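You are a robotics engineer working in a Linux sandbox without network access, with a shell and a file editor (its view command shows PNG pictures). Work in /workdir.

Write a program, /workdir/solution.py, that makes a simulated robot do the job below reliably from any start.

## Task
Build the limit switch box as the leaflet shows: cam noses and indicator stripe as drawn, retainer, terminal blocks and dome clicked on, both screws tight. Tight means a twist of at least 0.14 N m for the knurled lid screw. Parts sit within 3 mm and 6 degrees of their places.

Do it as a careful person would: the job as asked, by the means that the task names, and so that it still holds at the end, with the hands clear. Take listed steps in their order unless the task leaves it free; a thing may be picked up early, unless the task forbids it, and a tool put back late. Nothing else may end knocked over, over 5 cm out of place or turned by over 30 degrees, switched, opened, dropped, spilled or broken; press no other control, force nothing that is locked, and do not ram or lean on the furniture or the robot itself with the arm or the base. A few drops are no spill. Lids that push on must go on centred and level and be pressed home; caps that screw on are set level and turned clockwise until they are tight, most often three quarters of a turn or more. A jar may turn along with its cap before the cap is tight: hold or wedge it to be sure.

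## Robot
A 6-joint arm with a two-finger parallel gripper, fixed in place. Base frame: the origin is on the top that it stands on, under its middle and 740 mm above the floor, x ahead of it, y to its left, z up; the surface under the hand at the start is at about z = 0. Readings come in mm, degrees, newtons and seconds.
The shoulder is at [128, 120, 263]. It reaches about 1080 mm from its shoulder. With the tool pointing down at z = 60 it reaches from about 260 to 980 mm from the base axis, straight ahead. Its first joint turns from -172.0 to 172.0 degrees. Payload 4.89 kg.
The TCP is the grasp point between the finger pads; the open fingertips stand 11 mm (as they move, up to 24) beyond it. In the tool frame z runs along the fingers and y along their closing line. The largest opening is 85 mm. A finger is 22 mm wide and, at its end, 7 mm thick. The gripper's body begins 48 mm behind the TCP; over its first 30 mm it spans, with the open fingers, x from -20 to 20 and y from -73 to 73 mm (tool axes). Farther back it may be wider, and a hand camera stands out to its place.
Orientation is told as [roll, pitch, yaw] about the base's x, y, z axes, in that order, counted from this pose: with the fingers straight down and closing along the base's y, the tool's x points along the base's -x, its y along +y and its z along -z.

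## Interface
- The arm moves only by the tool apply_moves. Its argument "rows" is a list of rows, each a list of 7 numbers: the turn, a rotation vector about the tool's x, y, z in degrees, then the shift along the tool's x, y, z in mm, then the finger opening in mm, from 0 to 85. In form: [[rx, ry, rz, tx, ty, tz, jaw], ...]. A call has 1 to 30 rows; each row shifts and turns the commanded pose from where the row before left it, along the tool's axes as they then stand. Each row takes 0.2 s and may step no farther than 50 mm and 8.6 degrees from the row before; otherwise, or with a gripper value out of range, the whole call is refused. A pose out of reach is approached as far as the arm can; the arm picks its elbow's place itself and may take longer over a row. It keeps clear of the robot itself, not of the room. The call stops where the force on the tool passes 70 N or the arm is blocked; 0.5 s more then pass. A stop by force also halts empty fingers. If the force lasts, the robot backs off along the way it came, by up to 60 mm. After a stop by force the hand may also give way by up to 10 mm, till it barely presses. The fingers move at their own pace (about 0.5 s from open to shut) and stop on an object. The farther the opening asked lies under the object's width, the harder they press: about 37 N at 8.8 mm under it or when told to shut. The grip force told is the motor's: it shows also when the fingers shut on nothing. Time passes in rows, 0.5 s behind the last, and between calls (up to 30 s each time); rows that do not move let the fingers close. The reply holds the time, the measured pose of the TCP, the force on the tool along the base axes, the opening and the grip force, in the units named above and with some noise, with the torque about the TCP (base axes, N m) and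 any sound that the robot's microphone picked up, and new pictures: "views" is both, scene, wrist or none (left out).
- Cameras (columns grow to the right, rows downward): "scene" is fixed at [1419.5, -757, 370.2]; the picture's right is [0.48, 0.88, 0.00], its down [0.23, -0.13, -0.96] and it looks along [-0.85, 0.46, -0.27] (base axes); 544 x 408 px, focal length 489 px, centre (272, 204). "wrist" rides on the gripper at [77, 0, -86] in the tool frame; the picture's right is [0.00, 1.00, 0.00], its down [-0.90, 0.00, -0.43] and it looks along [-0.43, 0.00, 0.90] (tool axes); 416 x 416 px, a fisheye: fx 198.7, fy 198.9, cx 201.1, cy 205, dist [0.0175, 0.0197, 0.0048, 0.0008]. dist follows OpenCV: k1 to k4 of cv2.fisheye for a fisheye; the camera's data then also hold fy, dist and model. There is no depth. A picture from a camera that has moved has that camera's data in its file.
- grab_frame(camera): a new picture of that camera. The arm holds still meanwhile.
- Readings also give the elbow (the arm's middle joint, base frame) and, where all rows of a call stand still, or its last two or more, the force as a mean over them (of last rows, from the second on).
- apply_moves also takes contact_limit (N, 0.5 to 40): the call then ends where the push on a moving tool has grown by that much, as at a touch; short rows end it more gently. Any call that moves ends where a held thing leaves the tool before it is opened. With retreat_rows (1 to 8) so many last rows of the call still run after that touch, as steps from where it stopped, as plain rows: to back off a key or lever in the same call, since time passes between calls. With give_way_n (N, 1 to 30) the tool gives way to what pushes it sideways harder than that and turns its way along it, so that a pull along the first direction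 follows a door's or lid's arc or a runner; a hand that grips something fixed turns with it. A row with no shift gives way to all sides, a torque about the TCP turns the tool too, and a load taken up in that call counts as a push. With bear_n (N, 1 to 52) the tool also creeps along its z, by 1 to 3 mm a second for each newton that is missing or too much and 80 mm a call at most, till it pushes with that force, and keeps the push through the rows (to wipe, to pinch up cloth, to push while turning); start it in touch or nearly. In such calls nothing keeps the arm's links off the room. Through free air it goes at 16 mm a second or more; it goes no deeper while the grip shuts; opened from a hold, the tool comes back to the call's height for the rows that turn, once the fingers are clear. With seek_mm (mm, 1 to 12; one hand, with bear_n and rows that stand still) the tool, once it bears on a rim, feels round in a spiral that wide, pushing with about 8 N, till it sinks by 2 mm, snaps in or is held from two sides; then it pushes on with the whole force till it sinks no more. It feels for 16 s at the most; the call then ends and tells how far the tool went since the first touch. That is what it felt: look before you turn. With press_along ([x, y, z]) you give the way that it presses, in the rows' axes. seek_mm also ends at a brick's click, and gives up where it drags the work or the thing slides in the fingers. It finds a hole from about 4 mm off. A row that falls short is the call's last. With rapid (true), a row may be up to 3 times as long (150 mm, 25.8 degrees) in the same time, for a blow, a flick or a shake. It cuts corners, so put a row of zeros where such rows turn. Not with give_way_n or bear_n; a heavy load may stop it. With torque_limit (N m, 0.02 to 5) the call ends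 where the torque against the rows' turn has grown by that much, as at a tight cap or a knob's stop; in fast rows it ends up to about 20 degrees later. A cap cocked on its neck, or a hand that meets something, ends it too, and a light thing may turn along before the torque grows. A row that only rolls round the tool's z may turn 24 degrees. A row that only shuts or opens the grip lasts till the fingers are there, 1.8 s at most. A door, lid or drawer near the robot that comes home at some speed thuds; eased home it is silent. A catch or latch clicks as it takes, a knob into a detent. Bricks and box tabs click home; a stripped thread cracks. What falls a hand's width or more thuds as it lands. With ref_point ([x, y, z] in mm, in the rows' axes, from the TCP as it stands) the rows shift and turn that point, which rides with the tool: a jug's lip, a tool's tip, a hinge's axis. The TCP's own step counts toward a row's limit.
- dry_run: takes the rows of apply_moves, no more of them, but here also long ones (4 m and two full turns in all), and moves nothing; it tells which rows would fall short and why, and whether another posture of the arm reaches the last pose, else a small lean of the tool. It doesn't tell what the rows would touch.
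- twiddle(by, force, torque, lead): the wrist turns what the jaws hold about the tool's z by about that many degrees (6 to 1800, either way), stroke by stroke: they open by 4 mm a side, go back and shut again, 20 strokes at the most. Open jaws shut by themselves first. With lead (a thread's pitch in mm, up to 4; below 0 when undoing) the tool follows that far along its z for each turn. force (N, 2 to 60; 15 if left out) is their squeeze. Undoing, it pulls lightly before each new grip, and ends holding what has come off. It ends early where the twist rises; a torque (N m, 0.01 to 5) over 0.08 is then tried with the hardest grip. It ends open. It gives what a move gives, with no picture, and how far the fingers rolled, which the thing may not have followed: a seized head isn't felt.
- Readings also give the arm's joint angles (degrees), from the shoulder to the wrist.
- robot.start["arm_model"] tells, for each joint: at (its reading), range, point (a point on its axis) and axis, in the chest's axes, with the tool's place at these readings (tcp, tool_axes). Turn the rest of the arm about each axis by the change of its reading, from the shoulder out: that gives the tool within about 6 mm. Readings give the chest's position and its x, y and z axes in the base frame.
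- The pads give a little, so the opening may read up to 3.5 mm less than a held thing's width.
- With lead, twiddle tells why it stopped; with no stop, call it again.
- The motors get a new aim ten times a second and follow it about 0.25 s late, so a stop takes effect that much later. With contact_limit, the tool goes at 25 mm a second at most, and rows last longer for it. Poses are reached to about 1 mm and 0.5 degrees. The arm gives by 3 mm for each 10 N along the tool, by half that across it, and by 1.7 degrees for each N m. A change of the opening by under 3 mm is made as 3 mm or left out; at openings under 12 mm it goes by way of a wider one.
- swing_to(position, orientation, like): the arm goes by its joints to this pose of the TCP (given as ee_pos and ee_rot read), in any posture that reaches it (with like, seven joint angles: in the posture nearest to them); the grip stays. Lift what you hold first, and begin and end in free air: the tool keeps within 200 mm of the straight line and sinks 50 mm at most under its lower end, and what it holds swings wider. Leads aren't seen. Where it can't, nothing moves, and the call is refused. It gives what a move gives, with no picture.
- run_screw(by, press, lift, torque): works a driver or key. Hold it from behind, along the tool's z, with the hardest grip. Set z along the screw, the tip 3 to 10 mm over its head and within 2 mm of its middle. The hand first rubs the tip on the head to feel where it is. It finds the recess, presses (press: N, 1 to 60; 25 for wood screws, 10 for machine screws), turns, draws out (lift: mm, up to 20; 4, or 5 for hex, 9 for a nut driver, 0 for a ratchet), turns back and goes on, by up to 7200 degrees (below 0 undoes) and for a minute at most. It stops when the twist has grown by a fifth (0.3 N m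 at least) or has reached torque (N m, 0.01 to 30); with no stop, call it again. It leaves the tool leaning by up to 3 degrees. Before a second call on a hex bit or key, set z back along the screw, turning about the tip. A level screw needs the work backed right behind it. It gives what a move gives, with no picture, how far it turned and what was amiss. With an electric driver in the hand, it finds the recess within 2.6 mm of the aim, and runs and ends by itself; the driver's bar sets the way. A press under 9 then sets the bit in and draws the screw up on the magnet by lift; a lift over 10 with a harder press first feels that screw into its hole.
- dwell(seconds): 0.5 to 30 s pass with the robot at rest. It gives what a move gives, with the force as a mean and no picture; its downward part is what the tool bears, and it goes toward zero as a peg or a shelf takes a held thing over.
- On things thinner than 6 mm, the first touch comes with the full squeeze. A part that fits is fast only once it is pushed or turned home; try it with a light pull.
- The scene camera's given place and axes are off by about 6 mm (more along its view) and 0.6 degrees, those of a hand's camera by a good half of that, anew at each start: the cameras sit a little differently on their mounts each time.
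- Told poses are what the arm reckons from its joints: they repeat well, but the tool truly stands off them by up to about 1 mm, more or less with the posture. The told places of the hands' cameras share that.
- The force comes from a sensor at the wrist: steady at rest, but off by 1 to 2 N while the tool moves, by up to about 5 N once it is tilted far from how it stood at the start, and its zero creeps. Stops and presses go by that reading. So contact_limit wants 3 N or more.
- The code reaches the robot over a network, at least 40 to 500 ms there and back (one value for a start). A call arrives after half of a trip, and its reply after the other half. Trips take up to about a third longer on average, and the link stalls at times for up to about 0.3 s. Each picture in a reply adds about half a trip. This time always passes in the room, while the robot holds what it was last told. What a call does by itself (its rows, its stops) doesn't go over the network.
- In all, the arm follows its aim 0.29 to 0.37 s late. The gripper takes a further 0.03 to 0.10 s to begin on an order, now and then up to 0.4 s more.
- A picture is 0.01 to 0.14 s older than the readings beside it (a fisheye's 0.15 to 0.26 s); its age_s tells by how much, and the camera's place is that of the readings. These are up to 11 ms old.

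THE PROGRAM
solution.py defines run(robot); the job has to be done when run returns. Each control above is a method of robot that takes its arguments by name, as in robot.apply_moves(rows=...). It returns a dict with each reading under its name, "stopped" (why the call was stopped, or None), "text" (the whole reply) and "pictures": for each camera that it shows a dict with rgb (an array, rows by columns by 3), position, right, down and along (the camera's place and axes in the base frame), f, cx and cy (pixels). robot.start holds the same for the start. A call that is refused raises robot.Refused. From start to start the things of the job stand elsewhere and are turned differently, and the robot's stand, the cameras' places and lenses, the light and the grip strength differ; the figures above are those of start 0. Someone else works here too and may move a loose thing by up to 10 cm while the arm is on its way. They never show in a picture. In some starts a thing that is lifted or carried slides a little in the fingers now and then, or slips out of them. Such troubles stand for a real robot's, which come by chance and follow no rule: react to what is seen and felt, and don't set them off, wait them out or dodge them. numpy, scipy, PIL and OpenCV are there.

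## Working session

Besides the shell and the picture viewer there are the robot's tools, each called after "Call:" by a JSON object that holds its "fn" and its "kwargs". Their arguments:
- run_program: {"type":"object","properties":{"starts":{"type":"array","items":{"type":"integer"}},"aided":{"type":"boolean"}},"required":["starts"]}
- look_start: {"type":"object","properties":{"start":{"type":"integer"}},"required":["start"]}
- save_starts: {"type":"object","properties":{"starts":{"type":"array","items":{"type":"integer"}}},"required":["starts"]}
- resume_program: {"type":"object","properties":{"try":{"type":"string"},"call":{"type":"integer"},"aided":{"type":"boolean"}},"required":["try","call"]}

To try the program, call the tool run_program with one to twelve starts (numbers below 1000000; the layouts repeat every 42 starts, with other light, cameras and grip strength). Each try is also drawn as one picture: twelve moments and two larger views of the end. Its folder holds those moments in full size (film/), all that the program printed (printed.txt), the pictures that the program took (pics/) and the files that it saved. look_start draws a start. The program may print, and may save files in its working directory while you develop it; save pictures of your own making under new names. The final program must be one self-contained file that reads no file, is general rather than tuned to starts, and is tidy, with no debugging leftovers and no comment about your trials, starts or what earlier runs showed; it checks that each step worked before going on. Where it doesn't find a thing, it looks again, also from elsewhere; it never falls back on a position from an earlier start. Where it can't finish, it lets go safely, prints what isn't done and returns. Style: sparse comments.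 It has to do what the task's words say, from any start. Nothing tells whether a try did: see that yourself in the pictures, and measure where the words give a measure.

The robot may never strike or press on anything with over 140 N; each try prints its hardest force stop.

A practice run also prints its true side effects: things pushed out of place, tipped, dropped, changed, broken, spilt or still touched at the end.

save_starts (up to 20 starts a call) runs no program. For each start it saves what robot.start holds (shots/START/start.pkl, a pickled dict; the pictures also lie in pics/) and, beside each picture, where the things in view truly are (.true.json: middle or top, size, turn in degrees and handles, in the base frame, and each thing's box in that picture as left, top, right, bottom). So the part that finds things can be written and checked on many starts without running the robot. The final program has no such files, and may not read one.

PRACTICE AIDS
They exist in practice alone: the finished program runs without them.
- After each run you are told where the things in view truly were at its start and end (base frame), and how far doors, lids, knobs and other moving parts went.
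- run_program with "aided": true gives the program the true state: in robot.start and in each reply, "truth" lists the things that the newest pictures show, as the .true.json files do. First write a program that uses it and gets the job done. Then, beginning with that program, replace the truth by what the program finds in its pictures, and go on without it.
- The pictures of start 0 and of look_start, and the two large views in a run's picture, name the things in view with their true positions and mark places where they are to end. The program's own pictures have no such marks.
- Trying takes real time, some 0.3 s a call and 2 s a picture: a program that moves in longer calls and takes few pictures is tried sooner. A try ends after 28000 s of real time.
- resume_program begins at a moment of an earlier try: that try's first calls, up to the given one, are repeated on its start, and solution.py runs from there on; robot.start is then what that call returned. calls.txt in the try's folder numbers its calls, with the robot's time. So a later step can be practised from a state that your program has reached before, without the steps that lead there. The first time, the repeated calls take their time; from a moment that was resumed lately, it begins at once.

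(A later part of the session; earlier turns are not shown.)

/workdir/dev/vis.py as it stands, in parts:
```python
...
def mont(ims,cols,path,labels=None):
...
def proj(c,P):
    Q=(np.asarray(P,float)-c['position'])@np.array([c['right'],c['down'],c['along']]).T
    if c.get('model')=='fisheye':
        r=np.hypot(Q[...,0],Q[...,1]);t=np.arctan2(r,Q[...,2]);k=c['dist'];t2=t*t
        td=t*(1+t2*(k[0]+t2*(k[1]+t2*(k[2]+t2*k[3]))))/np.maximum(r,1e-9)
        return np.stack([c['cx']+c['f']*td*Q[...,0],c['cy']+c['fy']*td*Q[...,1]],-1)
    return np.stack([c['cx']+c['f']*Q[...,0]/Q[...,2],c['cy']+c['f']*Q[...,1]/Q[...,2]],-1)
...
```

View /workdir/v/a.jpg

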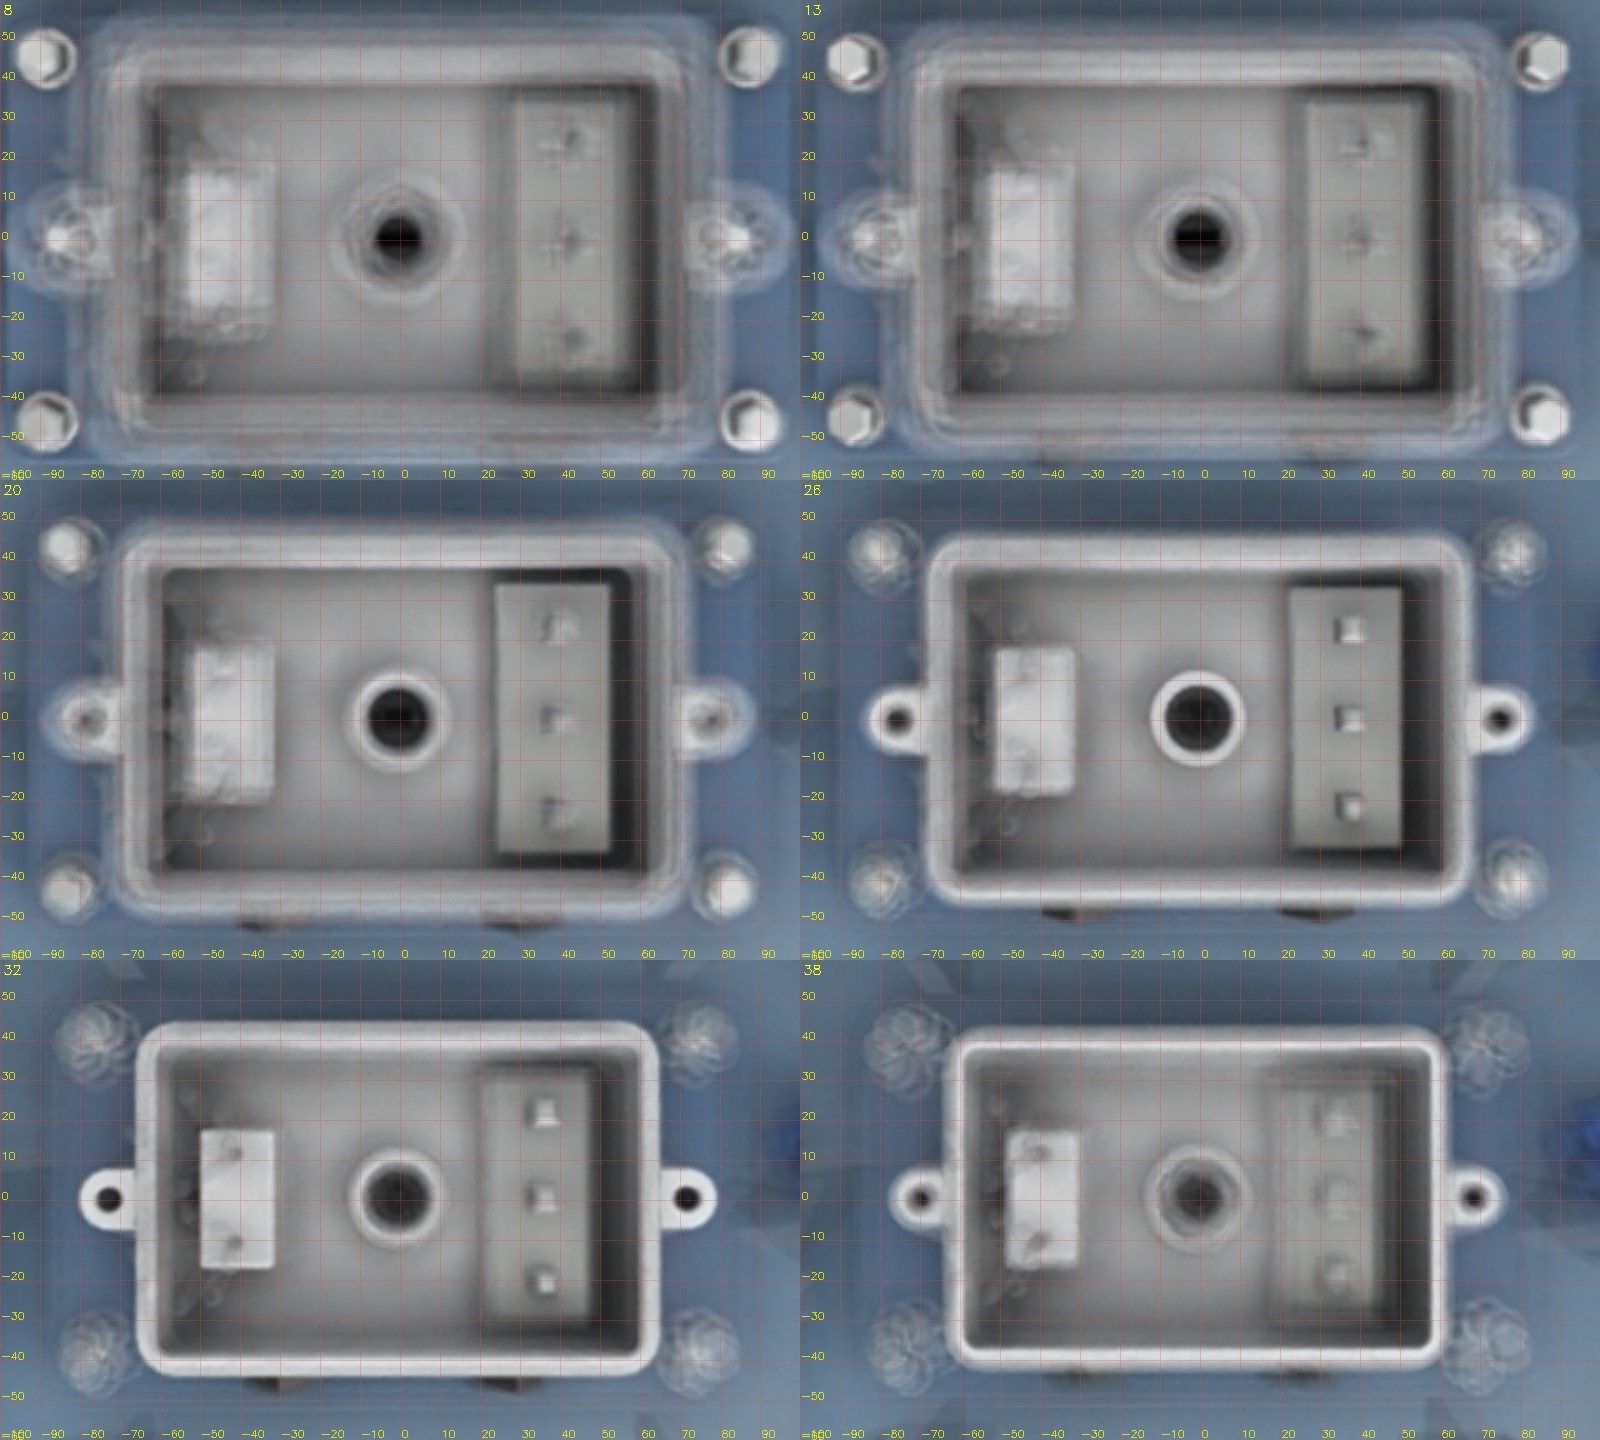

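```bash
mkdir -p /workdir/src; cd /workdir; cat > src/10_geometry.py <<'E'
"""Builds the limit switch box: finds every part with the hand camera, fits it and checks the result."""
import itertools

import cv2
import numpy as np
from scipy.spatial.transform import Rotation

EX, EY, EZ = np.eye(3)


# ---------------------------------------------------------------- geometry

def unit(v):
    v = np.asarray(v, float)
    return v / np.maximum(np.linalg.norm(v, axis=-1, keepdims=True), 1e-9)


def wrap(angle, period=360.0):
    return (angle + period / 2) % period - period / 2


def frame(position=(0, 0, 0), turn=(0, 0, 0)):
    """A 4x4 pose from a position and a rotation vector in degrees."""
    pose = np.eye(4)
    pose[:3, :3] = Rotation.from_rotvec(np.array(turn, float), degrees=True).as_matrix()
    pose[:3, 3] = position
    return pose


def flat(x=0.0, y=0.0, z=0.0, yaw=0.0):
    return frame((x, y, z), (0, 0, yaw))


def spin(axis, angle):
    return frame(turn=np.asarray(axis) * angle)


def inv(pose):
    out = np.eye(4)
    out[:3, :3] = pose[:3, :3].T
    out[:3, 3] = -pose[:3, :3].T @ pose[:3, 3]
    return out


def carry(pose, points):
    return np.asarray(points, float) @ pose[:3, :3].T + pose[:3, 3]


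def turn_of(pose):
    return Rotation.from_matrix(pose[:3, :3]).as_rotvec(degrees=True)


def yaw_of(pose):
    return np.degrees(np.arctan2(pose[1, 0] - pose[0, 1], pose[0, 0] + pose[1, 1]))


def tilt_of(pose):
    return np.degrees(np.arccos(np.clip(pose[2, 2], -1, 1)))


def apart(a, b):
    """Distance and angle between two poses."""
    return np.linalg.norm(a[:3, 3] - b[:3, 3]), np.linalg.norm(turn_of(inv(a) @ b))


def placed(pose, position):
    out = pose.copy()
    out[:3, 3] = position
    return out


def raised(pose, height):
    return flat(z=height) @ pose


def circle(radius, x=0.0, y=0.0, n=32):
    a = np.arange(n) * 2 * np.pi / n
    return np.c_[x + radius * np.cos(a), y + radius * np.sin(a)]


def hull(*outlines):
    points = np.vstack(outlines).astype(np.float32)
    return cv2.convexHull(points)[:, 0].astype(float)


def rect(length, width, corner=0.0, x=0.0, y=0.0):
    signs = np.array([[1, 1], [-1, 1], [-1, -1], [1, -1]])
    centres = signs * [length / 2 - corner, width / 2 - corner] + [x, y]
    return hull(*(circle(corner, *c, n=16) for c in centres)) if corner else centres


class Shape:
    """A rigid thing as convex prisms, with sample points on the edges that a camera can see."""

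    def __init__(self, spacing=1.5):
        self.spacing = spacing
        self.solids, self.corners, self.rows = [], [], []

    def _add(self, point, along, face_a, face_b, smooth, weight, pose):
        rotate = pose[:3, :3].T
        n = len(point)
        self.rows.append(np.c_[carry(pose, point), along @ rotate, face_a @ rotate, face_b @ rotate,
                               np.broadcast_to(smooth, n), np.full(n, weight)])

    def ring(self, outline, z, facing=1, hole=False, weight=1.0, pose=np.eye(4)):
        """The rim of a face at this height; a hole or a marking shows only from the face's side."""
        sides = np.roll(outline, -1, 0) - outline
        run = np.r_[0, np.cumsum(np.linalg.norm(sides, axis=1))]
        n = max(12, 4 * round(run[-1] / self.spacing / 4))
        at = (np.arange(n) + 0.5) * run[-1] / n
        i = np.searchsorted(run, at) - 1
        along = np.c_[unit(sides)[i], np.zeros(n)]
        point = np.c_[outline[i], np.full(n, z)] + along * (at - run[i])[:, None]
        cap = np.tile(EZ * facing, (n, 1))
        self._add(point, along, cap, cap if hole else np.cross(along, EZ), 0, weight, pose)
        return self

    def prism(self, outline, low, high, weight=1.0, rims=(1, 1), pose=np.eye(4)):
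        sides = unit(np.roll(outline, -1, 0) - outline)
        outward = np.c_[sides[:, 1], -sides[:, 0], np.zeros(len(sides))]
        normals = np.r_[outward, [EZ, -EZ]] @ pose[:3, :3].T
        offsets = np.r_[(outward[:, :2] * outline).sum(1), high, -low] + normals @ pose[:3, 3]
        self.solids.append((normals, offsets))
        self.corners.append(carry(pose, [(*p, z) for z in (low, high) for p in outline]))
        if weight:
            for z, facing, share in zip((low, high), (-1, 1), rims):
                if share:
                    self.ring(outline, z, facing, weight=weight * share, pose=pose)
            n = max(1, round((high - low) / self.spacing) - 1)
            before = np.roll(outward, 1, 0)
            for z in np.linspace(low, high, n + 2)[1:-1]:
                self._add(np.c_[outline, np.full(len(outline), z)], np.tile(EZ, (len(outline), 1)),
                          before, outward, (before * outward).sum(1) > 0.7, weight, pose)
        return self

    def edges(self, pose, eye, screens=()):
        """Visible edge samples in the shape's frame: points, directions, weights, and which are outline."""
        if len(self.rows) > 1:
            self.rows = [np.vstack(self.rows)]
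        rows = self.rows[0]
        local_eye = carry(inv(pose), eye)
        sight = local_eye - rows[:, :3]
        a, b = (rows[:, 6:9] * sight).sum(1) > 0, (rows[:, 9:12] * sight).sum(1) > 0
        keep = np.where(rows[:, 12] > 0, a != b, a | b)
        rows, outline = rows[keep], (a != b)[keep]
        start = rows[:, :3] + 0.15 * (rows[:, 6:9] + rows[:, 9:12])
        clear = ~self.hides(start, local_eye)
        for other, where in screens:
            clear &= ~other.hides(carry(inv(where) @ pose, start), carry(inv(where), eye))
        rows = rows[clear]
        return rows[:, :3], rows[:, 3:6], rows[:, 13], outline[clear]

    def hides(self, points, eye):
        hidden = np.zeros(len(points), bool)
        for normals, offsets in self.solids:
            start = points @ normals.T - offsets
            slope = normals @ eye - offsets - start
            at = -start / np.where(np.abs(slope) < 1e-9, 1e-9, slope)
            enter = np.where(slope < 0, at, 0).max(1, initial=0)
            hidden |= enter < np.where(slope >= 0, at, 1).min(1, initial=1)
        return hidden

    def gap(self, points):
        """Roughly how far each point stands outside the shape."""
        return np.min([(points @ normals.T - offsets).max(1) for normals, offsets in self.solids], axis=0)

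    @property
    def points(self):
        return np.vstack(self.corners)
E
cat > src/20_vision.py <<'E'


# ---------------------------------------------------------------- pictures

class View:
    """A fisheye picture, the hand's pose when it was taken, and the camera's true seat on its mount."""

    def __init__(self, picture, tool, opening, mount):
        self.rgb = picture["rgb"].astype(np.float32)
        self.smooth = cv2.GaussianBlur(self.rgb, (0, 0), 0.7)
        self.told = np.eye(4)
        axes = np.column_stack([picture[k] for k in ("right", "down", "along")])
        self.told[:3, :3] = Rotation.from_matrix(axes).as_matrix()
        self.told[:3, 3] = picture["position"]
        self.focal = np.array([picture["f"], picture["fy"]])
        self.centre = np.array([picture["cx"], picture["cy"]])
        self.dist = np.r_[1, picture["dist"]][::-1]
        self.tool, self.opening, self.mount = tool, opening, mount

    @property
    def pose(self):
        return self.told @ self.mount

    @property
    def eye(self):
        return self.pose[:3, 3]

    def pixels(self, local):
        radius = np.maximum(np.hypot(local[..., 0], local[..., 1]), 1e-6)
        angle = np.arctan2(radius, local[..., 2])
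        scale = np.minimum(angle * np.polyval(self.dist, angle * angle), 3) / radius
        return self.centre + self.focal * local[..., :2] * scale[..., None]

    def project(self, points):
        return self.pixels(carry(inv(self.pose), points))

    def inside(self, pixels, margin=5):
        height, width = self.rgb.shape[:2]
        return ((pixels > margin).all(-1) & (pixels < [width - margin, height - margin]).all(-1)
                & (np.linalg.norm(pixels - self.centre, axis=-1) < 1.11 * self.focal[0] - margin))

    def sample(self, pixels):
        grid = pixels.astype(np.float32).reshape(-1, pixels.shape[-2], 2)
        found = cv2.remap(self.smooth, grid, None, cv2.INTER_LINEAR, borderMode=cv2.BORDER_REPLICATE)
        return found.reshape(*pixels.shape[:-1], 3)

    def contour(self, shape, pose, screens=()):
        """The model's visible edges: world points, pixels, pixel normals and weights."""
        screens = [*screens, (hand_shape(self.opening), self.tool)]
        local, along, weight, outline = shape.edges(pose, self.eye, screens)
        points = carry(pose, local)
        pixels = self.project(points)
        step = self.project(carry(pose, local + along)) - pixels
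        normals = unit(step) @ np.array([[0.0, 1.0], [-1.0, 0.0]])
        size = np.linalg.norm(step, axis=1)
        keep = self.inside(pixels) & (size > 40 / np.linalg.norm(points - self.eye, axis=1))
        # A crease that nearly coincides with an outline can't be told from it.
        inner, outer = np.flatnonzero(keep & ~outline), np.flatnonzero(keep & outline)
        if len(inner) and len(outer):
            delta = pixels[outer][None] - pixels[inner][:, None]
            across = np.abs((delta * normals[inner][:, None]).sum(2))
            near = (across < 2.5) & ((delta ** 2).sum(2) < 9 + (shape.spacing * size[inner, None] / 2) ** 2)
            keep[inner[(near & (np.abs(normals[inner] @ normals[outer].T) > 0.9)).any(1)]] = False
        return points[keep], pixels[keep], normals[keep], weight[keep]

    def seek(self, pixels, normals, reach):
        """Offsets along the normals to the likeliest picture edges, and how plain those edges are."""
        steps = np.arange(-reach - 1, reach + 1.01, 0.5)
        line = pixels[:, None] + normals[:, None] * steps[:, None]
        side = normals[:, None, ::-1] * [1, -1]
        colours = self.sample(np.stack([line - side, line, line + side])).mean(0)
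        slope = np.linalg.norm(colours[:, 2:] - colours[:, :-2], axis=2)
        mid = slope[:, 1:-1]
        peak = (mid >= slope[:, :-2]) & (mid > slope[:, 2:])
        rank = peak * np.sqrt(mid) * np.exp(-(steps[2:-2] / reach) ** 2)
        i, row = rank.argmax(1), np.arange(len(pixels))
        a, b, c = slope[row, i], slope[row, i + 1], slope[row, i + 2]
        offset = steps[i + 2] + 0.25 * (a - c) / np.minimum(a - 2 * b + c, -1e-6)
        found = peak[row, i]
        return np.where(found, offset, 0), found * b ** 2 / (b ** 2 + 15 ** 2)

    def flow(self, points, normals, pivot):
        """How pixels move along their normals as the points shift (mm) or turn (degrees) about the pivot."""
        base = self.project(points)
        shift = np.stack([((self.project(points + 0.01 * e) - base) * normals).sum(1) for e in np.eye(3)], 1) * 100
        return np.c_[shift, np.radians(np.cross(points - pivot, shift))]
E
cat > src/15_hand.py <<'E'


def finger_tip(opening):
    """How far the fingertips stand beyond the TCP."""
    return np.sqrt(57.15 ** 2 - (opening / 2 - 5.5) ** 2) - 32.7


HAND_SHAPES = {}
SIDEWAYS = np.array([[0, 0, 1, 0], [1, 0, 0, 0], [0, 1, 0, 0], [0, 0, 0, 1]], float)


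def hand_shape(opening):
    """Fingers, links and body in the tool frame; outlines are in y and z."""
    key = round(opening * 2) / 2
    if key not in HAND_SHAPES:
        y, tip = key / 2, finger_tip(key)
        knuckle = 66 + key * 0.05
        pieces = [(11.0, [(y, tip), (y + 7, tip), (y + 7, tip - 38), (y, tip - 38)]),
                  (8.0, [(y + 7, tip - 6), (y + 13.5, tip - 8), (y + 13.5, tip - 40), (y + 7, tip - 40)]),
                  (14.0, [(y + 2, tip - 38), (y + 14, tip - 38), (y + 31, tip - 45), (knuckle, -72),
                          (knuckle - 6, -88), (y + 2, tip - 50)]),
                  (20.0, [(y + 1, tip - 38), (y + 13, tip - 38), (y + 13, tip - 50), (20, -85), (5, -85),
                          (y + 1, tip - 50)])]
        shape = Shape()
        for (half, outline), side in itertools.product(pieces, (1, -1)):
            shape.prism(hull(np.array(outline) * [side, 1]), -half, half, weight=0, pose=SIDEWAYS)
        shape.prism(hull([(-25, -48), (25, -48), (43, -78), (-43, -78), (38, -100), (-38, -100)]), -15, 15,
                    weight=0, pose=SIDEWAYS)
        HAND_SHAPES[key] = shape
    return HAND_SHAPES[key]
E
cat > dev/lib.py <<'E'
import glob,pickle,sys,json,time
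sys.path.insert(0,'/workdir/dev')
from vis import mont,grid,plane
for _f in sorted(glob.glob('/workdir/src/*.py')): exec(compile(open(_f).read(),_f,'exec'))
def mk(l,mount):
    T=np.eye(4);T[:3,:3]=l['R'];T[:3,3]=l['p'];v=View(l['pic'],T,l['opening'],mount);v.tag=l['tag'];return v
def crop(v,P,half,n=400):
    c=v.project(np.array([P],float))[0];s=n/(2*half)
    M=np.array([[s,0,n/2-s*c[0]],[0,s,n/2-s*c[1]]])
    return cv2.warpAffine(v.rgb.astype(np.uint8),M,(n,n),flags=cv2.INTER_CUBIC),M
def draw(v,items,P=None,mm=None,n=400,seek=False):
    P=items[0][1][:3,3] if P is None else np.array(P,float)
    mm=mm or 1.35*np.abs(items[0][0].points).max()+4
    im,M=crop(v,P,min(208,mm*200/np.linalg.norm(P-v.eye)),n)
    for it in items:
        _,px,nr,w=v.contour(it[0],it[1],it[2] if len(it)>2 else ())
        for p in px@M[:,:2].T+M[:,2]: cv2.circle(im,(int(p[0]*8),int(p[1]*8)),8,(255,0,255),-1,cv2.LINE_AA,3)
    return im
E
python3 - <<'E'
import sys;sys.path.insert(0,'/workdir/dev')
from lib import *
L=pickle.load(open('runs/007_start6/log.pkl','rb'));x=np.load('runs/007_start6/log_cal.npy')
mount=frame(x[:3],x[3:])
ims=[]
for l in L:
    if l['tag'].startswith('whand') and '-150' in l['tag']:
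        v=mk(l,mount);im=cv2.resize(np.clip((v.rgb/255)**.6*255,0,255).astype(np.uint8),None,fx=1.5,fy=1.5,interpolation=cv2.INTER_CUBIC)
        for c in hand_shape(v.opening).corners:
            n=len(c)//2
            for i in range(n):
                for a,b in ((i,(i+1)%n),(n+i,n+(i+1)%n),(i,n+i)):
                    p=(v.project(carry(v.tool,np.linspace(c[a],c[b],8)))+.5)*1.5-.5
                    cv2.polylines(im,[(p*8).astype(np.int32)],False,(255,0,0),1,cv2.LINE_AA,3)
        ims.append(im);print(v.opening)
mont(ims,3,'v/a.jpg')
E
```

```text
85.3
39.9
0.0
```

View /workdir/v/a.jpg

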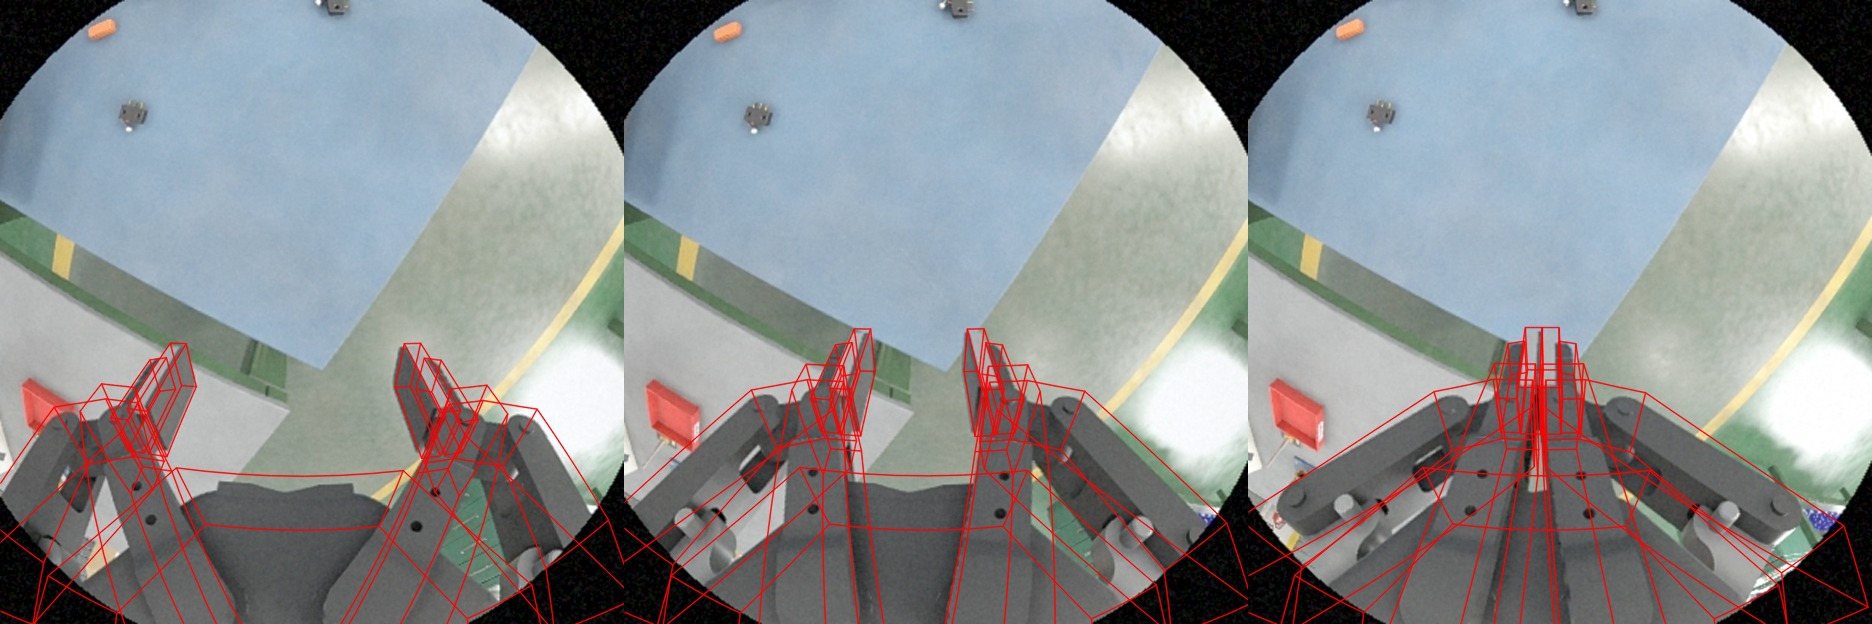

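```bash
cd /workdir; cat > dev/measure.py <<'E'
from lib import *
from scipy.spatial import cKDTree
def measure(build,dims,pose,views,free_pose=(0,1,5),free_mount=False,fixed=(),reaches=(4,3,2,2,1.5,1.5,1.5),screens=()):
    dims=dict(dims);keys=[k for k in dims if k not in fixed]
    for reach in reaches:
        sh=build(**dims);J=[];r=[];W=[]
        alt=[[build(**{**dims,k:dims[k]+s*.1}) for s in (1,-1)] for k in keys]
        for v in views:
            P,px,nr,w=v.contour(sh,pose,screens)
            if len(P)<5: continue
            off,q=v.seek(px,nr,reach);F=v.flow(P,nr,pose[:3,3]);cols=[F[:,list(free_pose)]]
            loc=carry(inv(pose),P);rows=sh.rows[0];i0=cKDTree(rows[:,:3]).query(loc)[1];D=[]
            for pair in alt:
                e=[]
                for a in pair:
                    ra=np.vstack(a.rows)
                    if len(ra)==len(rows): j=i0
                    else: j=cKDTree(np.c_[ra[:,:3],3*ra[:,3:12]]).query(np.c_[rows[i0,:3],3*rows[i0,3:12]])[1]
                    d=ra[j,:3]-loc;t=unit(ra[j,3:6]+rows[i0,3:6]);d-=t*(d*t).sum(1)[:,None];e.append(d)
                D.append((((e[0]-e[1])/.2@pose[:3,:3].T)*F[:,:3]).sum(1))
            cols.append(np.array(D).T.reshape(len(P),-1))
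            if free_mount:
                G=v.flow(P,nr,v.eye);A=v.pose[:3,:3];cols.append(-np.c_[G[:,:3]@A,G[:,3:]@A])
            J.append(np.hstack(cols));r.append(off);W.append(w*q)
        J=np.vstack(J);r=np.concatenate(r);W=np.concatenate(W);x=np.zeros(J.shape[1])
        for _ in range(5):
            w=W/(1+((r-J@x)/(reach*.3))**2);H=J.T@(J*w[:,None])+np.eye(len(x))*.05;x=np.linalg.solve(H,J.T@(w*r))
        d=np.zeros(6);d[list(free_pose)]=x[:len(free_pose)];pose=placed(frame(turn=d[3:])@pose,pose[:3,3]+d[:3])
        for k,e in zip(keys,x[len(free_pose):]): dims[k]+=e
        if free_mount:
            for v in views: v.mount=v.mount@frame(x[-6:-3],x[-3:])
    sd=np.sqrt(np.diag(np.linalg.inv(H)))*.5
    print('pose',pose[:3,3].round(2),round(yaw_of(pose),2),'tilt',round(tilt_of(pose),2),'rms',np.sqrt((w*r*r).sum()/w.sum()).round(2),'n',len(r),'q',(w.sum()/len(r)).round(2))
    print('  ',', '.join(f'{k}={dims[k]:.2f}({s:.2f})' for k,s in zip(keys,sd[len(free_pose):])))
    if free_mount: print('   mount',views[0].mount[:3,3].round(2),turn_of(views[0].mount).round(2),sd[-6:].round(2))
    return build(**dims),pose,dims
def housing(L=130,W=88,c=10,zs=32,ll=122,lw=80,lc=6,zl=37,il=118,iw=76,lx=72,lr=7.5,zg=32,hr=3,px=-40,pl=18,pw=34,zp=32,br=11.5,bi=8,zb=26,rx=38,rl=28,rw=66,zr=22,gx=38,gy=22,gs=5,zt=28,qx=-40,qy=11,qr=2,zq=67,bx=86,by=45,bs=5,zh=13,PL=196,PW=112,zP=8):
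    s=Shape(2.0)
    s.ring(rect(L,W,c),zs,hole=True).ring(rect(il,iw,4),zl,hole=True)
    for k in (1,-1):
        s.prism(rect(L-10,3,y=k*(iw/2+1.7)),8,zl-.3,weight=0).prism(rect(3,W-10,x=k*(il/2+1.7)),8,zl-.3,weight=0)
        s.prism(rect(L-20,3,y=k*(W/2-1.7)),8,zs-.3,weight=0).prism(rect(3,W-20,x=k*(L/2-1.7)),8,zs-.3,weight=0)
        s.prism(hull(circle(lr,k*lx),rect(1,2*lr,x=k*64)),8,zg,rims=(0,1)).ring(circle(hr,k*lx),zg,hole=True)
        s.prism(circle(qr,qx,k*qy,16),zp,zq,rims=(0,1))
        for j in (1,-1): s.ring(circle(bs,k*bx,j*by),zh,hole=True,weight=.3)
    s.prism(rect(pl,pw,1,x=px),20,zp,rims=(0,1)).prism(circle(br),20,zb,rims=(0,1)).ring(circle(bi),zb,hole=True)
    s.prism(rect(rl,rw,x=rx),zr-2,zr,rims=(0,1))
    for k in (-1,0,1): s.prism(rect(gs,gs,x=gx,y=k*gy),zr,zt)
    s.prism(rect(PL,PW,3),0,zP,weight=.3)
    return s
def defaults(f):
    import inspect;return {k:float(p.default) for k,p in inspect.signature(f).parameters.items()}
E
python3 - <<'E'
import sys;sys.path.insert(0,'/workdir/dev')
from measure import *
L=pickle.load(open('runs/007_start6/log.pkl','rb'));x=np.load('runs/007_start6/log_cal.npy')
mount=frame(x[:3],x[3:])
V=[mk(l,mount) for l in L]
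vs=V[:7]+[V[9],V[11],V[13],V[8],V[10],V[14]]
sh,pose,d=measure(housing,defaults(housing),flat(549.4,-319.7),vs,free_mount=True,fixed=('lc','ll','lw'))
mont([draw(v,[(sh,pose)],P=[550,-320,20],mm=105,n=800) for v in (vs[0],vs[3],vs[7],vs[10])],2,'v/a.jpg')
E
```

```text
Traceback (most recent call last):
  File "<stdin>", line 5, in <module>
  File "/workdir/dev/lib.py", line 6, in mk
    T=np.eye(4);T[:3,:3]=l['R'];T[:3,3]=l['p'];v=View(l['pic'],T,l['opening'],mount);v.tag=l['tag'];return v
                                                 ~~~~^^^^^^^^^^^^^^^^^^^^^^^^^^^^^^^
  File "/workdir/src/20_vision.py", line 15, in __init__
    self.focal = np.array([picture["f"], picture["fy"]])
                                         ~~~~~~~^^^^^^
KeyError: 'fy'
```

View /workdir/v/a.jpg

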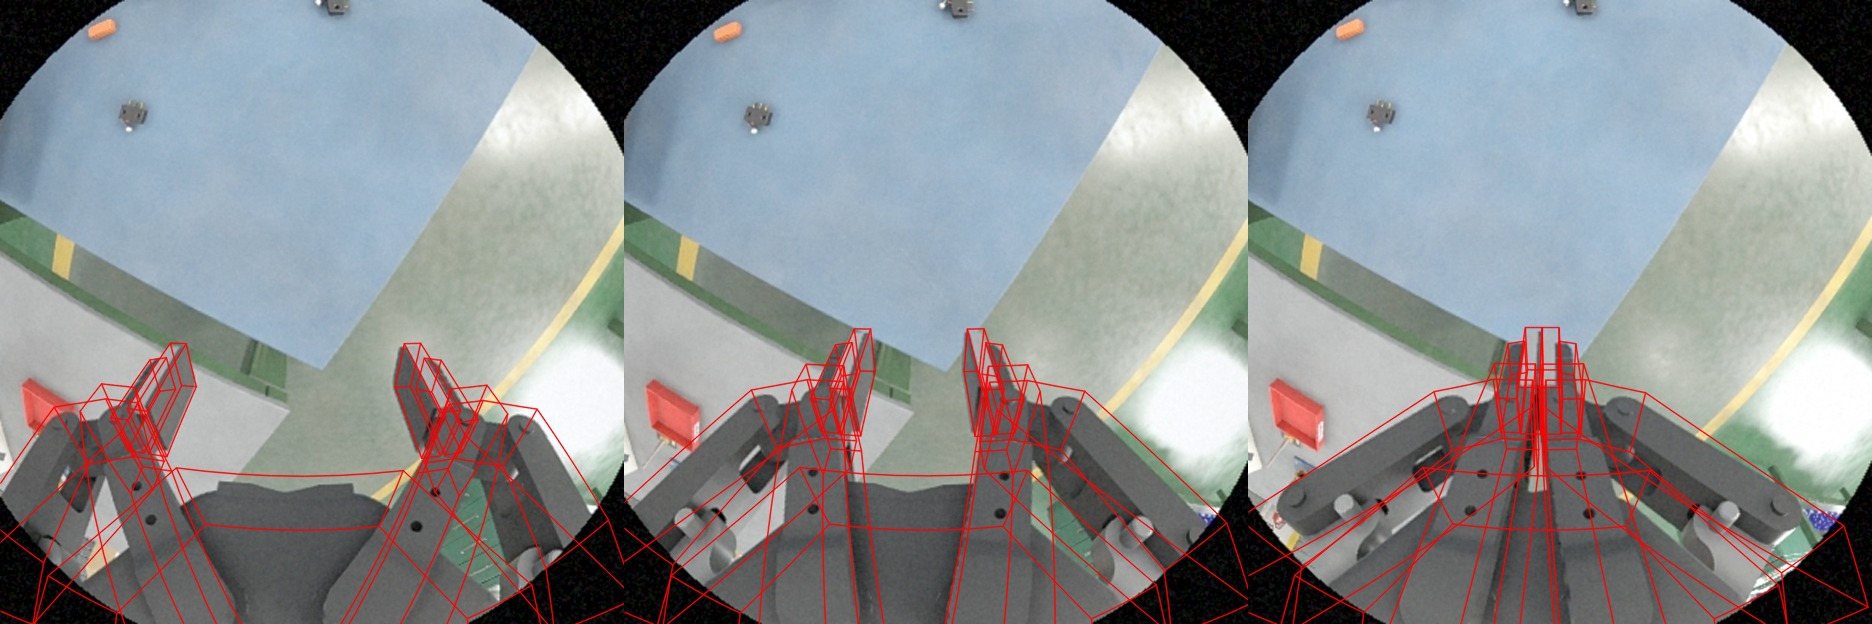

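```bash
cd /workdir; python3 - <<'E'
import sys;sys.path.insert(0,'/workdir/dev')
from measure import *
L=pickle.load(open('runs/007_start6/log.pkl','rb'))[:55];x=np.load('runs/007_start6/log_cal.npy')
mount=frame(x[:3],x[3:])
V=[mk(l,mount) for l in L]
vs=V[:7]+[V[9],V[11],V[13],V[8],V[10],V[14]]
sh,pose,d=measure(housing,defaults(housing),flat(549.4,-319.7),vs,free_mount=True,fixed=('lc','ll','lw'))
mont([draw(v,[(sh,pose)],P=[550,-320,20],mm=105,n=800) for v in (vs[0],vs[3],vs[8],vs[11])],2,'v/a.jpg')
E
```

```text
pose [ 549.51 -319.74    0.  ] 0.05 tilt 0.0 rms 0.3 n 10889 q 0.42
   L=130.33(0.06), W=88.22(0.04), c=10.35(0.13), zs=33.24(0.09), zl=37.39(0.08), il=117.70(0.05), iw=75.44(0.04), lx=72.00(0.04), lr=7.45(0.03), zg=32.89(0.09), hr=2.97(0.03), px=-39.85(0.03), pl=18.12(0.06), pw=34.08(0.08), zp=33.83(0.10), br=11.77(0.03), bi=8.37(0.03), zb=26.95(0.12), rx=37.99(0.04), rl=27.47(0.05), rw=65.78(0.08), zr=23.87(0.13), gx=38.31(0.06), gy=21.81(0.06), gs=5.59(0.07), zt=28.99(0.14), qx=-40.28(0.04), qy=11.05(0.03), qr=1.98(0.02), zq=66.67(0.14), bx=87.07(0.09), by=44.95(0.09), bs=5.01(0.06), zh=14.40(0.15), PL=195.46(0.11), PW=112.58(0.09), zP=8.12(0.10)
   mount [4.1  3.51 3.09] [-0.22 -0.03  0.14] [0.04 0.05 0.08 0.02 0.01 0.01]
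```

View /workdir/v/a.jpg

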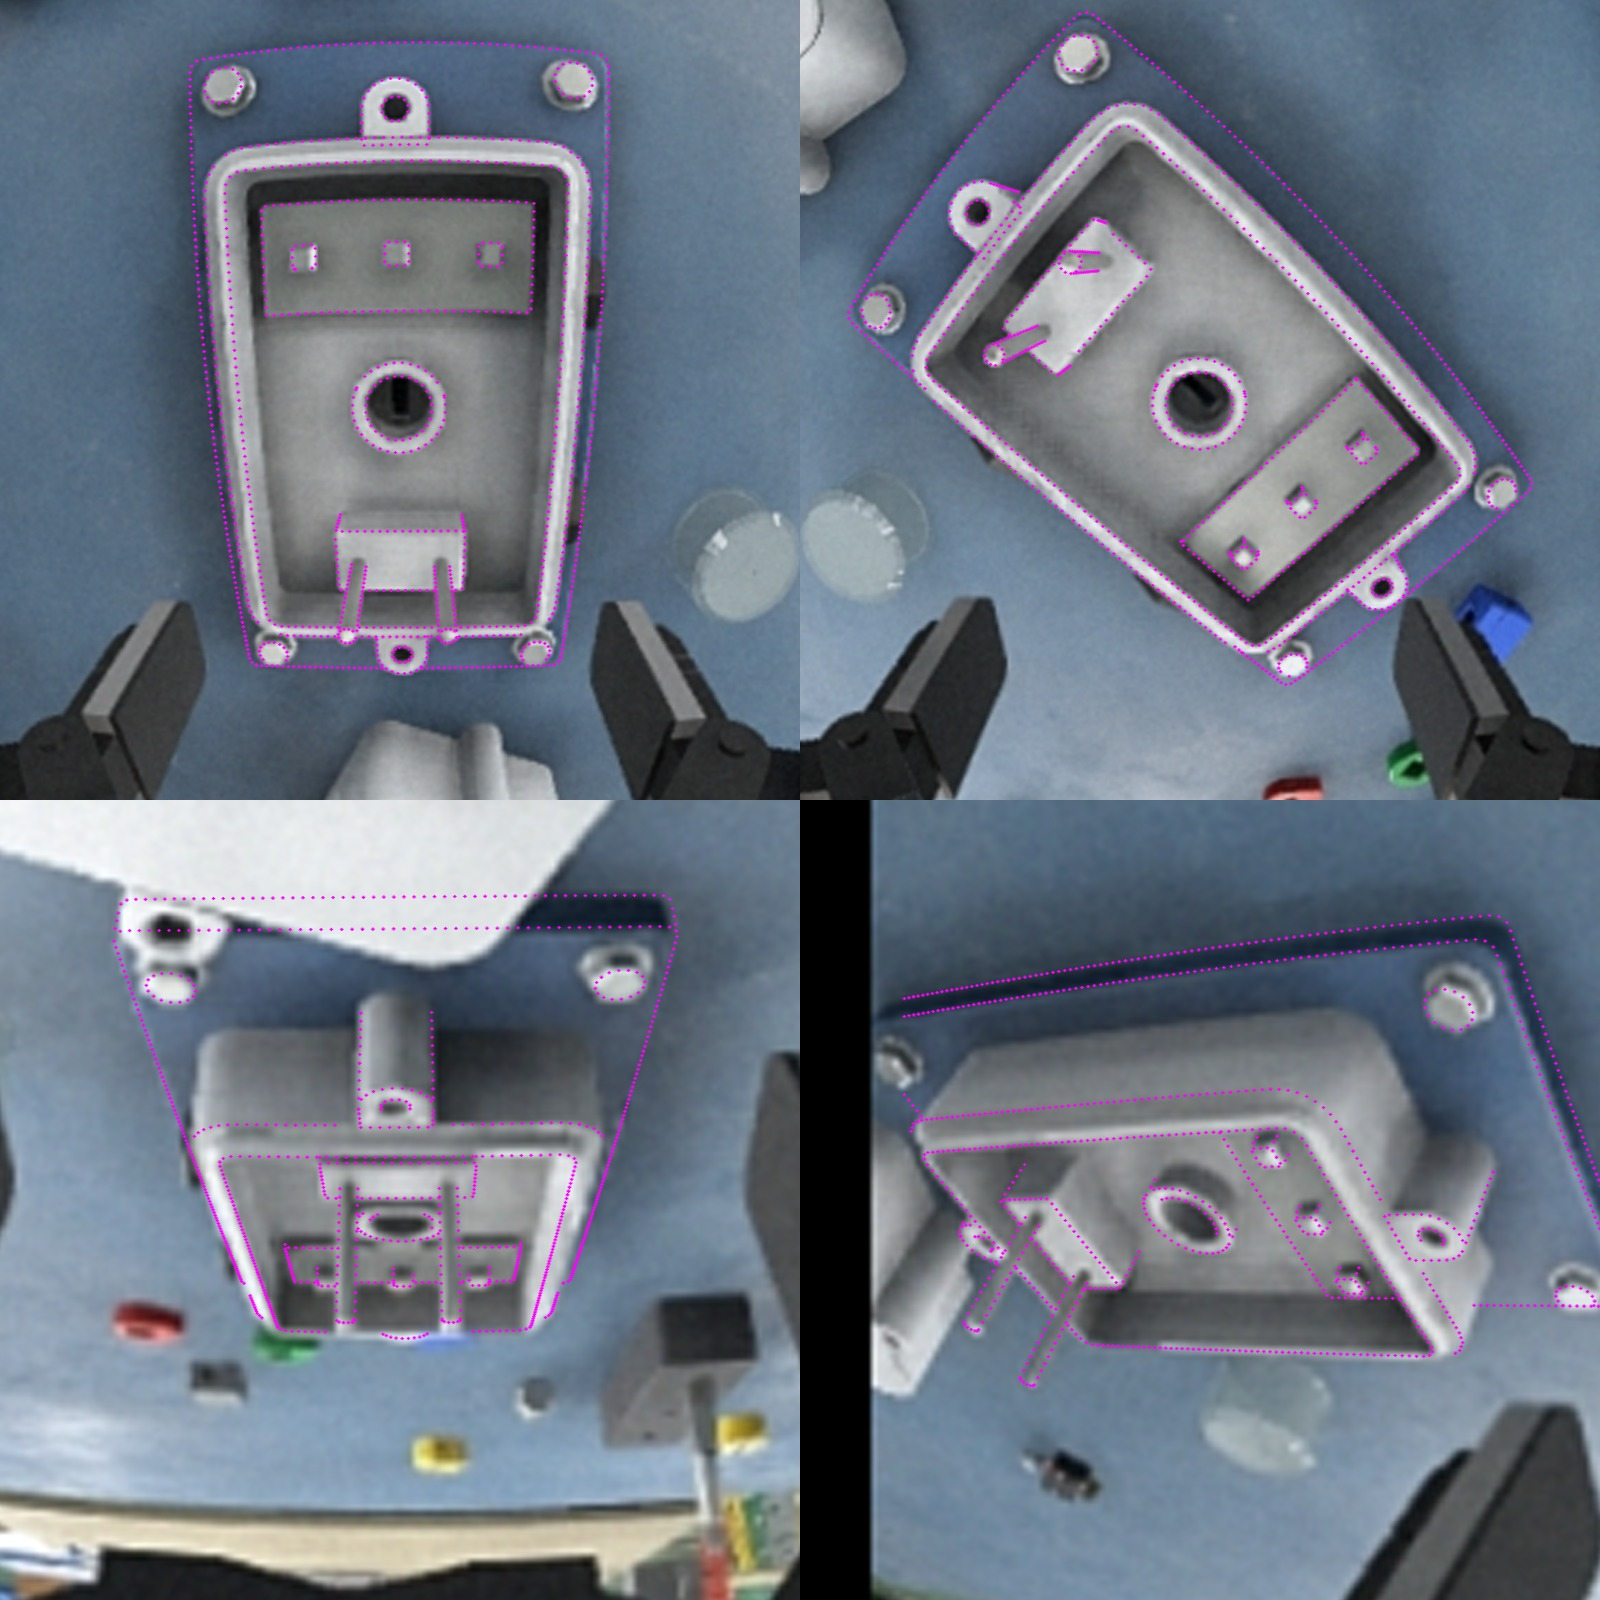

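```bash
cd /workdir; cat > dev/parts0.py <<'E'
from measure import *
def bush(R=10.5,r=7.5,zf=10,h=18,hr=4.8): return Shape(1).prism(circle(R),zf,h).prism(circle(r),0,zf,rims=(1,0)).ring(circle(hr),h,hole=True)
def cam(R=11.5,nx=13.5,nr=3,h=9,sq=11.5): return Shape(1).prism(hull(circle(R),circle(nr,nx,n=16)),0,h).ring(rect(sq,sq),h,hole=True)
def switch(W=18,L=34,h=10,hy=11,hx=0,hr=2.3,rx=18,ry=4,rr=2.6,z0=2.5,z1=7.5,px=-15,py=9,pt=.8,pz0=3,pz1=7):
    s=Shape(1).prism(rect(W,L,2),0,h).prism(circle(rr,rx,ry,16),z0,z1)
    for k in (1,-1): s.ring(circle(hr,hx,k*hy),h,hole=True)
    for k in (1,0,-1): s.prism(rect(-px-9,pt,x=(px-9)/2,y=k*py),pz0,pz1,weight=.3)
    return s
def insul(W=18,L=34,h=8,hy=11,hr=2.3,c=2):
    s=Shape(1).prism(rect(W,L,c),0,h)
    for k in (1,-1): s.ring(circle(hr,0,k*hy),h,hole=True)
    return s
def drum(R=15,h=16,sl=28,sw=4.5): return Shape(1).prism(circle(R),0,h).ring(rect(sl,sw),h,hole=True)
def screw(R=8.5,r=3,zh=52,h=67,zt=13,rt=2.8): return Shape(1).prism(circle(R),zh,h).prism(circle(r,n=16),zt,zh,rims=(0,0)).prism(circle(rt,n=16),0,zt,rims=(1,0))
def lid(L=130,W=88,c=10,h=45,lr=7.5,zl=45,hr=3.3,R1=21,z1=52,R2=15,z2=59,hc=4.5):
    s=Shape(2).prism(rect(L,W,c),0,h).prism(circle(R1),h,z1,rims=(0,1)).prism(circle(R2),z1,z2,rims=(0,1)).ring(circle(hc),z2,hole=True)
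    for k in (1,-1): s.prism(hull(circle(lr,k*72),rect(1,2*lr,x=k*64)),0,zl).ring(circle(hr,k*72),zl,hole=True)
    return s
def stand(L=150,W=36,x=50,h=35,c=5,hx=50,hr=3.3,a=10,z1=57,r=4.5,z2=86,b=6.5,z3=97):
    s=Shape(1.5).prism(rect(L,W,c,x=x),0,h).ring(circle(hr,hx),h,hole=True).ring(circle(hr,2*hx),h,hole=True)
    s.prism(rect(a,a),h+3,z1,rims=(0,1)).prism(circle(r),z1,z2,rims=(0,1)).prism(rect(b,b),z2,z3,rims=(0,1))
    return s
def dome(R=20.5,h=26,r=18): return Shape(1).prism(circle(R),0,h).ring(circle(r),h,hole=True)
def block(L=24,W=15,h=22,zg=7,sq=6):
    s=Shape(1).prism(rect(L,W,.8),0,h).ring(rect(sq,sq),0,-1,hole=True)
    s.ring(rect(L+.1,W+.1),zg)
    return s
E
python3 - <<'E'
import sys;sys.path.insert(0,'/workdir/dev')
from parts0 import *
L=pickle.load(open('runs/007_start6/log.pkl','rb'))[:55]
mount=frame([4.1,3.5,3.1],[-.2,-.03,.14])
V=[mk(l,mount) for l in L];ims=[]
def go(f,pose,key,**k):
    vs=[v for v in V if v.tag.startswith(key)];print(key)
    sh,pose,d=measure(f,defaults(f),pose,vs,reaches=(6,5,4,3,2,2,1.5,1.5),**k)
    P=carry(pose,(sh.points.max(0)+sh.points.min(0))/2) if f is not stand else [715,-205,60]
    ims.extend(draw(v,[(sh,pose)],P=P,mm=np.ptp(sh.points,axis=0).max()*.7+3 if f is not stand else 50,n=380) for v in (vs[0],vs[-1]))
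go(bush,flat(868,-92),'shaft bush',free_pose=(0,1))
go(cam,flat(705,-422,0,81)@flat(-2.5),'red')
go(cam,flat(728,-369,0,109)@flat(-2.5),'green')
go(switch,flat(324,-511,0,128)@flat(-3),'microswitch_6')
go(insul,flat(636,-542,0,41),'switch ins')
go(drum,flat(915,-131,0,1),'indic')
go(screw,flat(579,-153,6,-50)@spin(EY,-84)@flat(z=-33.5),'knurled',free_pose=(0,1,2,3,4,5))
go(lid,flat(343,-321,0,-25),'lid')
go(stand,flat(715,-205),'stand')
go(dome,flat(499,-433),'dome',free_pose=(0,1))
mont(ims,5,'v/a.jpg')
E
```

```text
shaft bush
pose [866.8  -91.92   0.  ] 0.0 tilt 0.0 rms 0.47 n 590 q 0.47
   R=11.10(0.02), r=8.17(0.05), zf=16.56(0.10), h=16.42(0.04), hr=5.21(0.02)
red
pose [ 703.85 -424.04    0.  ] 81.7 tilt 0.0 rms 0.45 n 417 q 0.41
   R=11.46(0.03), nx=13.60(0.25), nr=3.74(0.19), h=6.81(0.09), sq=10.46(0.07)
green
pose [ 728.02 -371.25    0.  ] 107.87 tilt 0.0 rms 0.27 n 303 q 0.52
   R=11.40(0.03), nx=12.28(0.27), nr=4.14(0.21), h=7.84(0.11), sq=10.36(0.05)
microswitch_6
pose [ 324.89 -512.16    0.  ] 127.91 tilt 0.0 rms 0.37 n 1180 q 0.29
   W=17.66(0.03), L=33.57(0.05), h=8.80(0.04), hy=10.85(0.04), hx=-0.09(0.04), hr=2.14(0.03), rx=15.24(0.08), ry=3.04(0.08), rr=1.58(0.06), z0=-4.24(0.50), z1=6.88(0.17), px=-16.35(0.11), py=8.95(0.04), pt=1.01(0.13), pz0=6.34(0.23), pz1=6.11(0.20)
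switch ins
pose [ 635.35 -542.05    0.  ] 40.93 tilt 0.0 rms 0.25 n 795 q 0.7
   W=18.17(0.02), L=34.22(0.04), h=6.90(0.03), hy=10.95(0.03), hr=2.20(0.02), c=2.48(0.08)
indic
pose [ 914.09 -130.93    0.  ] 1.6 tilt 0.0 rms 0.32 n 842 q 0.53
   R=15.08(0.01), h=14.76(0.03), sl=28.05(0.10), sw=4.95(0.03)
knurled
pose [ 600.63 -178.11    2.57] -47.86 tilt 83.99 rms 0.42 n 758 q 0.42
   R=8.84(0.02), r=2.50(0.02), zh=54.72(0.10), h=66.02(0.10), zt=13.00(2.24), rt=1.71(0.04)
lid
pose [ 342.52 -320.99    0.  ] -24.56 tilt 0.0 rms 0.28 n 1693 q 0.57
   L=129.95(0.08), W=87.99(0.04), c=10.32(0.13), h=43.44(0.04), lr=7.44(0.04), zl=43.64(0.06), hr=3.33(0.04), R1=22.28(0.05), z1=47.39(0.16), R2=17.63(0.03), z2=57.15(0.06), hc=5.03(0.05)
stand
pose [ 714.33 -204.66    0.  ] -0.0 tilt 0.0 rms 0.36 n 2160 q 0.34
   L=149.54(0.13), W=39.16(0.05), x=49.89(0.07), h=27.00(0.07), c=4.47(0.21), hx=50.00(0.06), hr=3.17(0.05), a=10.11(0.07), z1=56.89(0.17), r=4.47(0.03), z2=83.56(0.11), b=5.86(0.06), z3=94.75(0.10)
dome
pose [ 498.04 -432.76    0.  ] 0.0 tilt 0.0 rms 0.31 n 550 q 0.44
   R=20.92(0.03), h=22.42(0.07), r=18.04(0.03)
```

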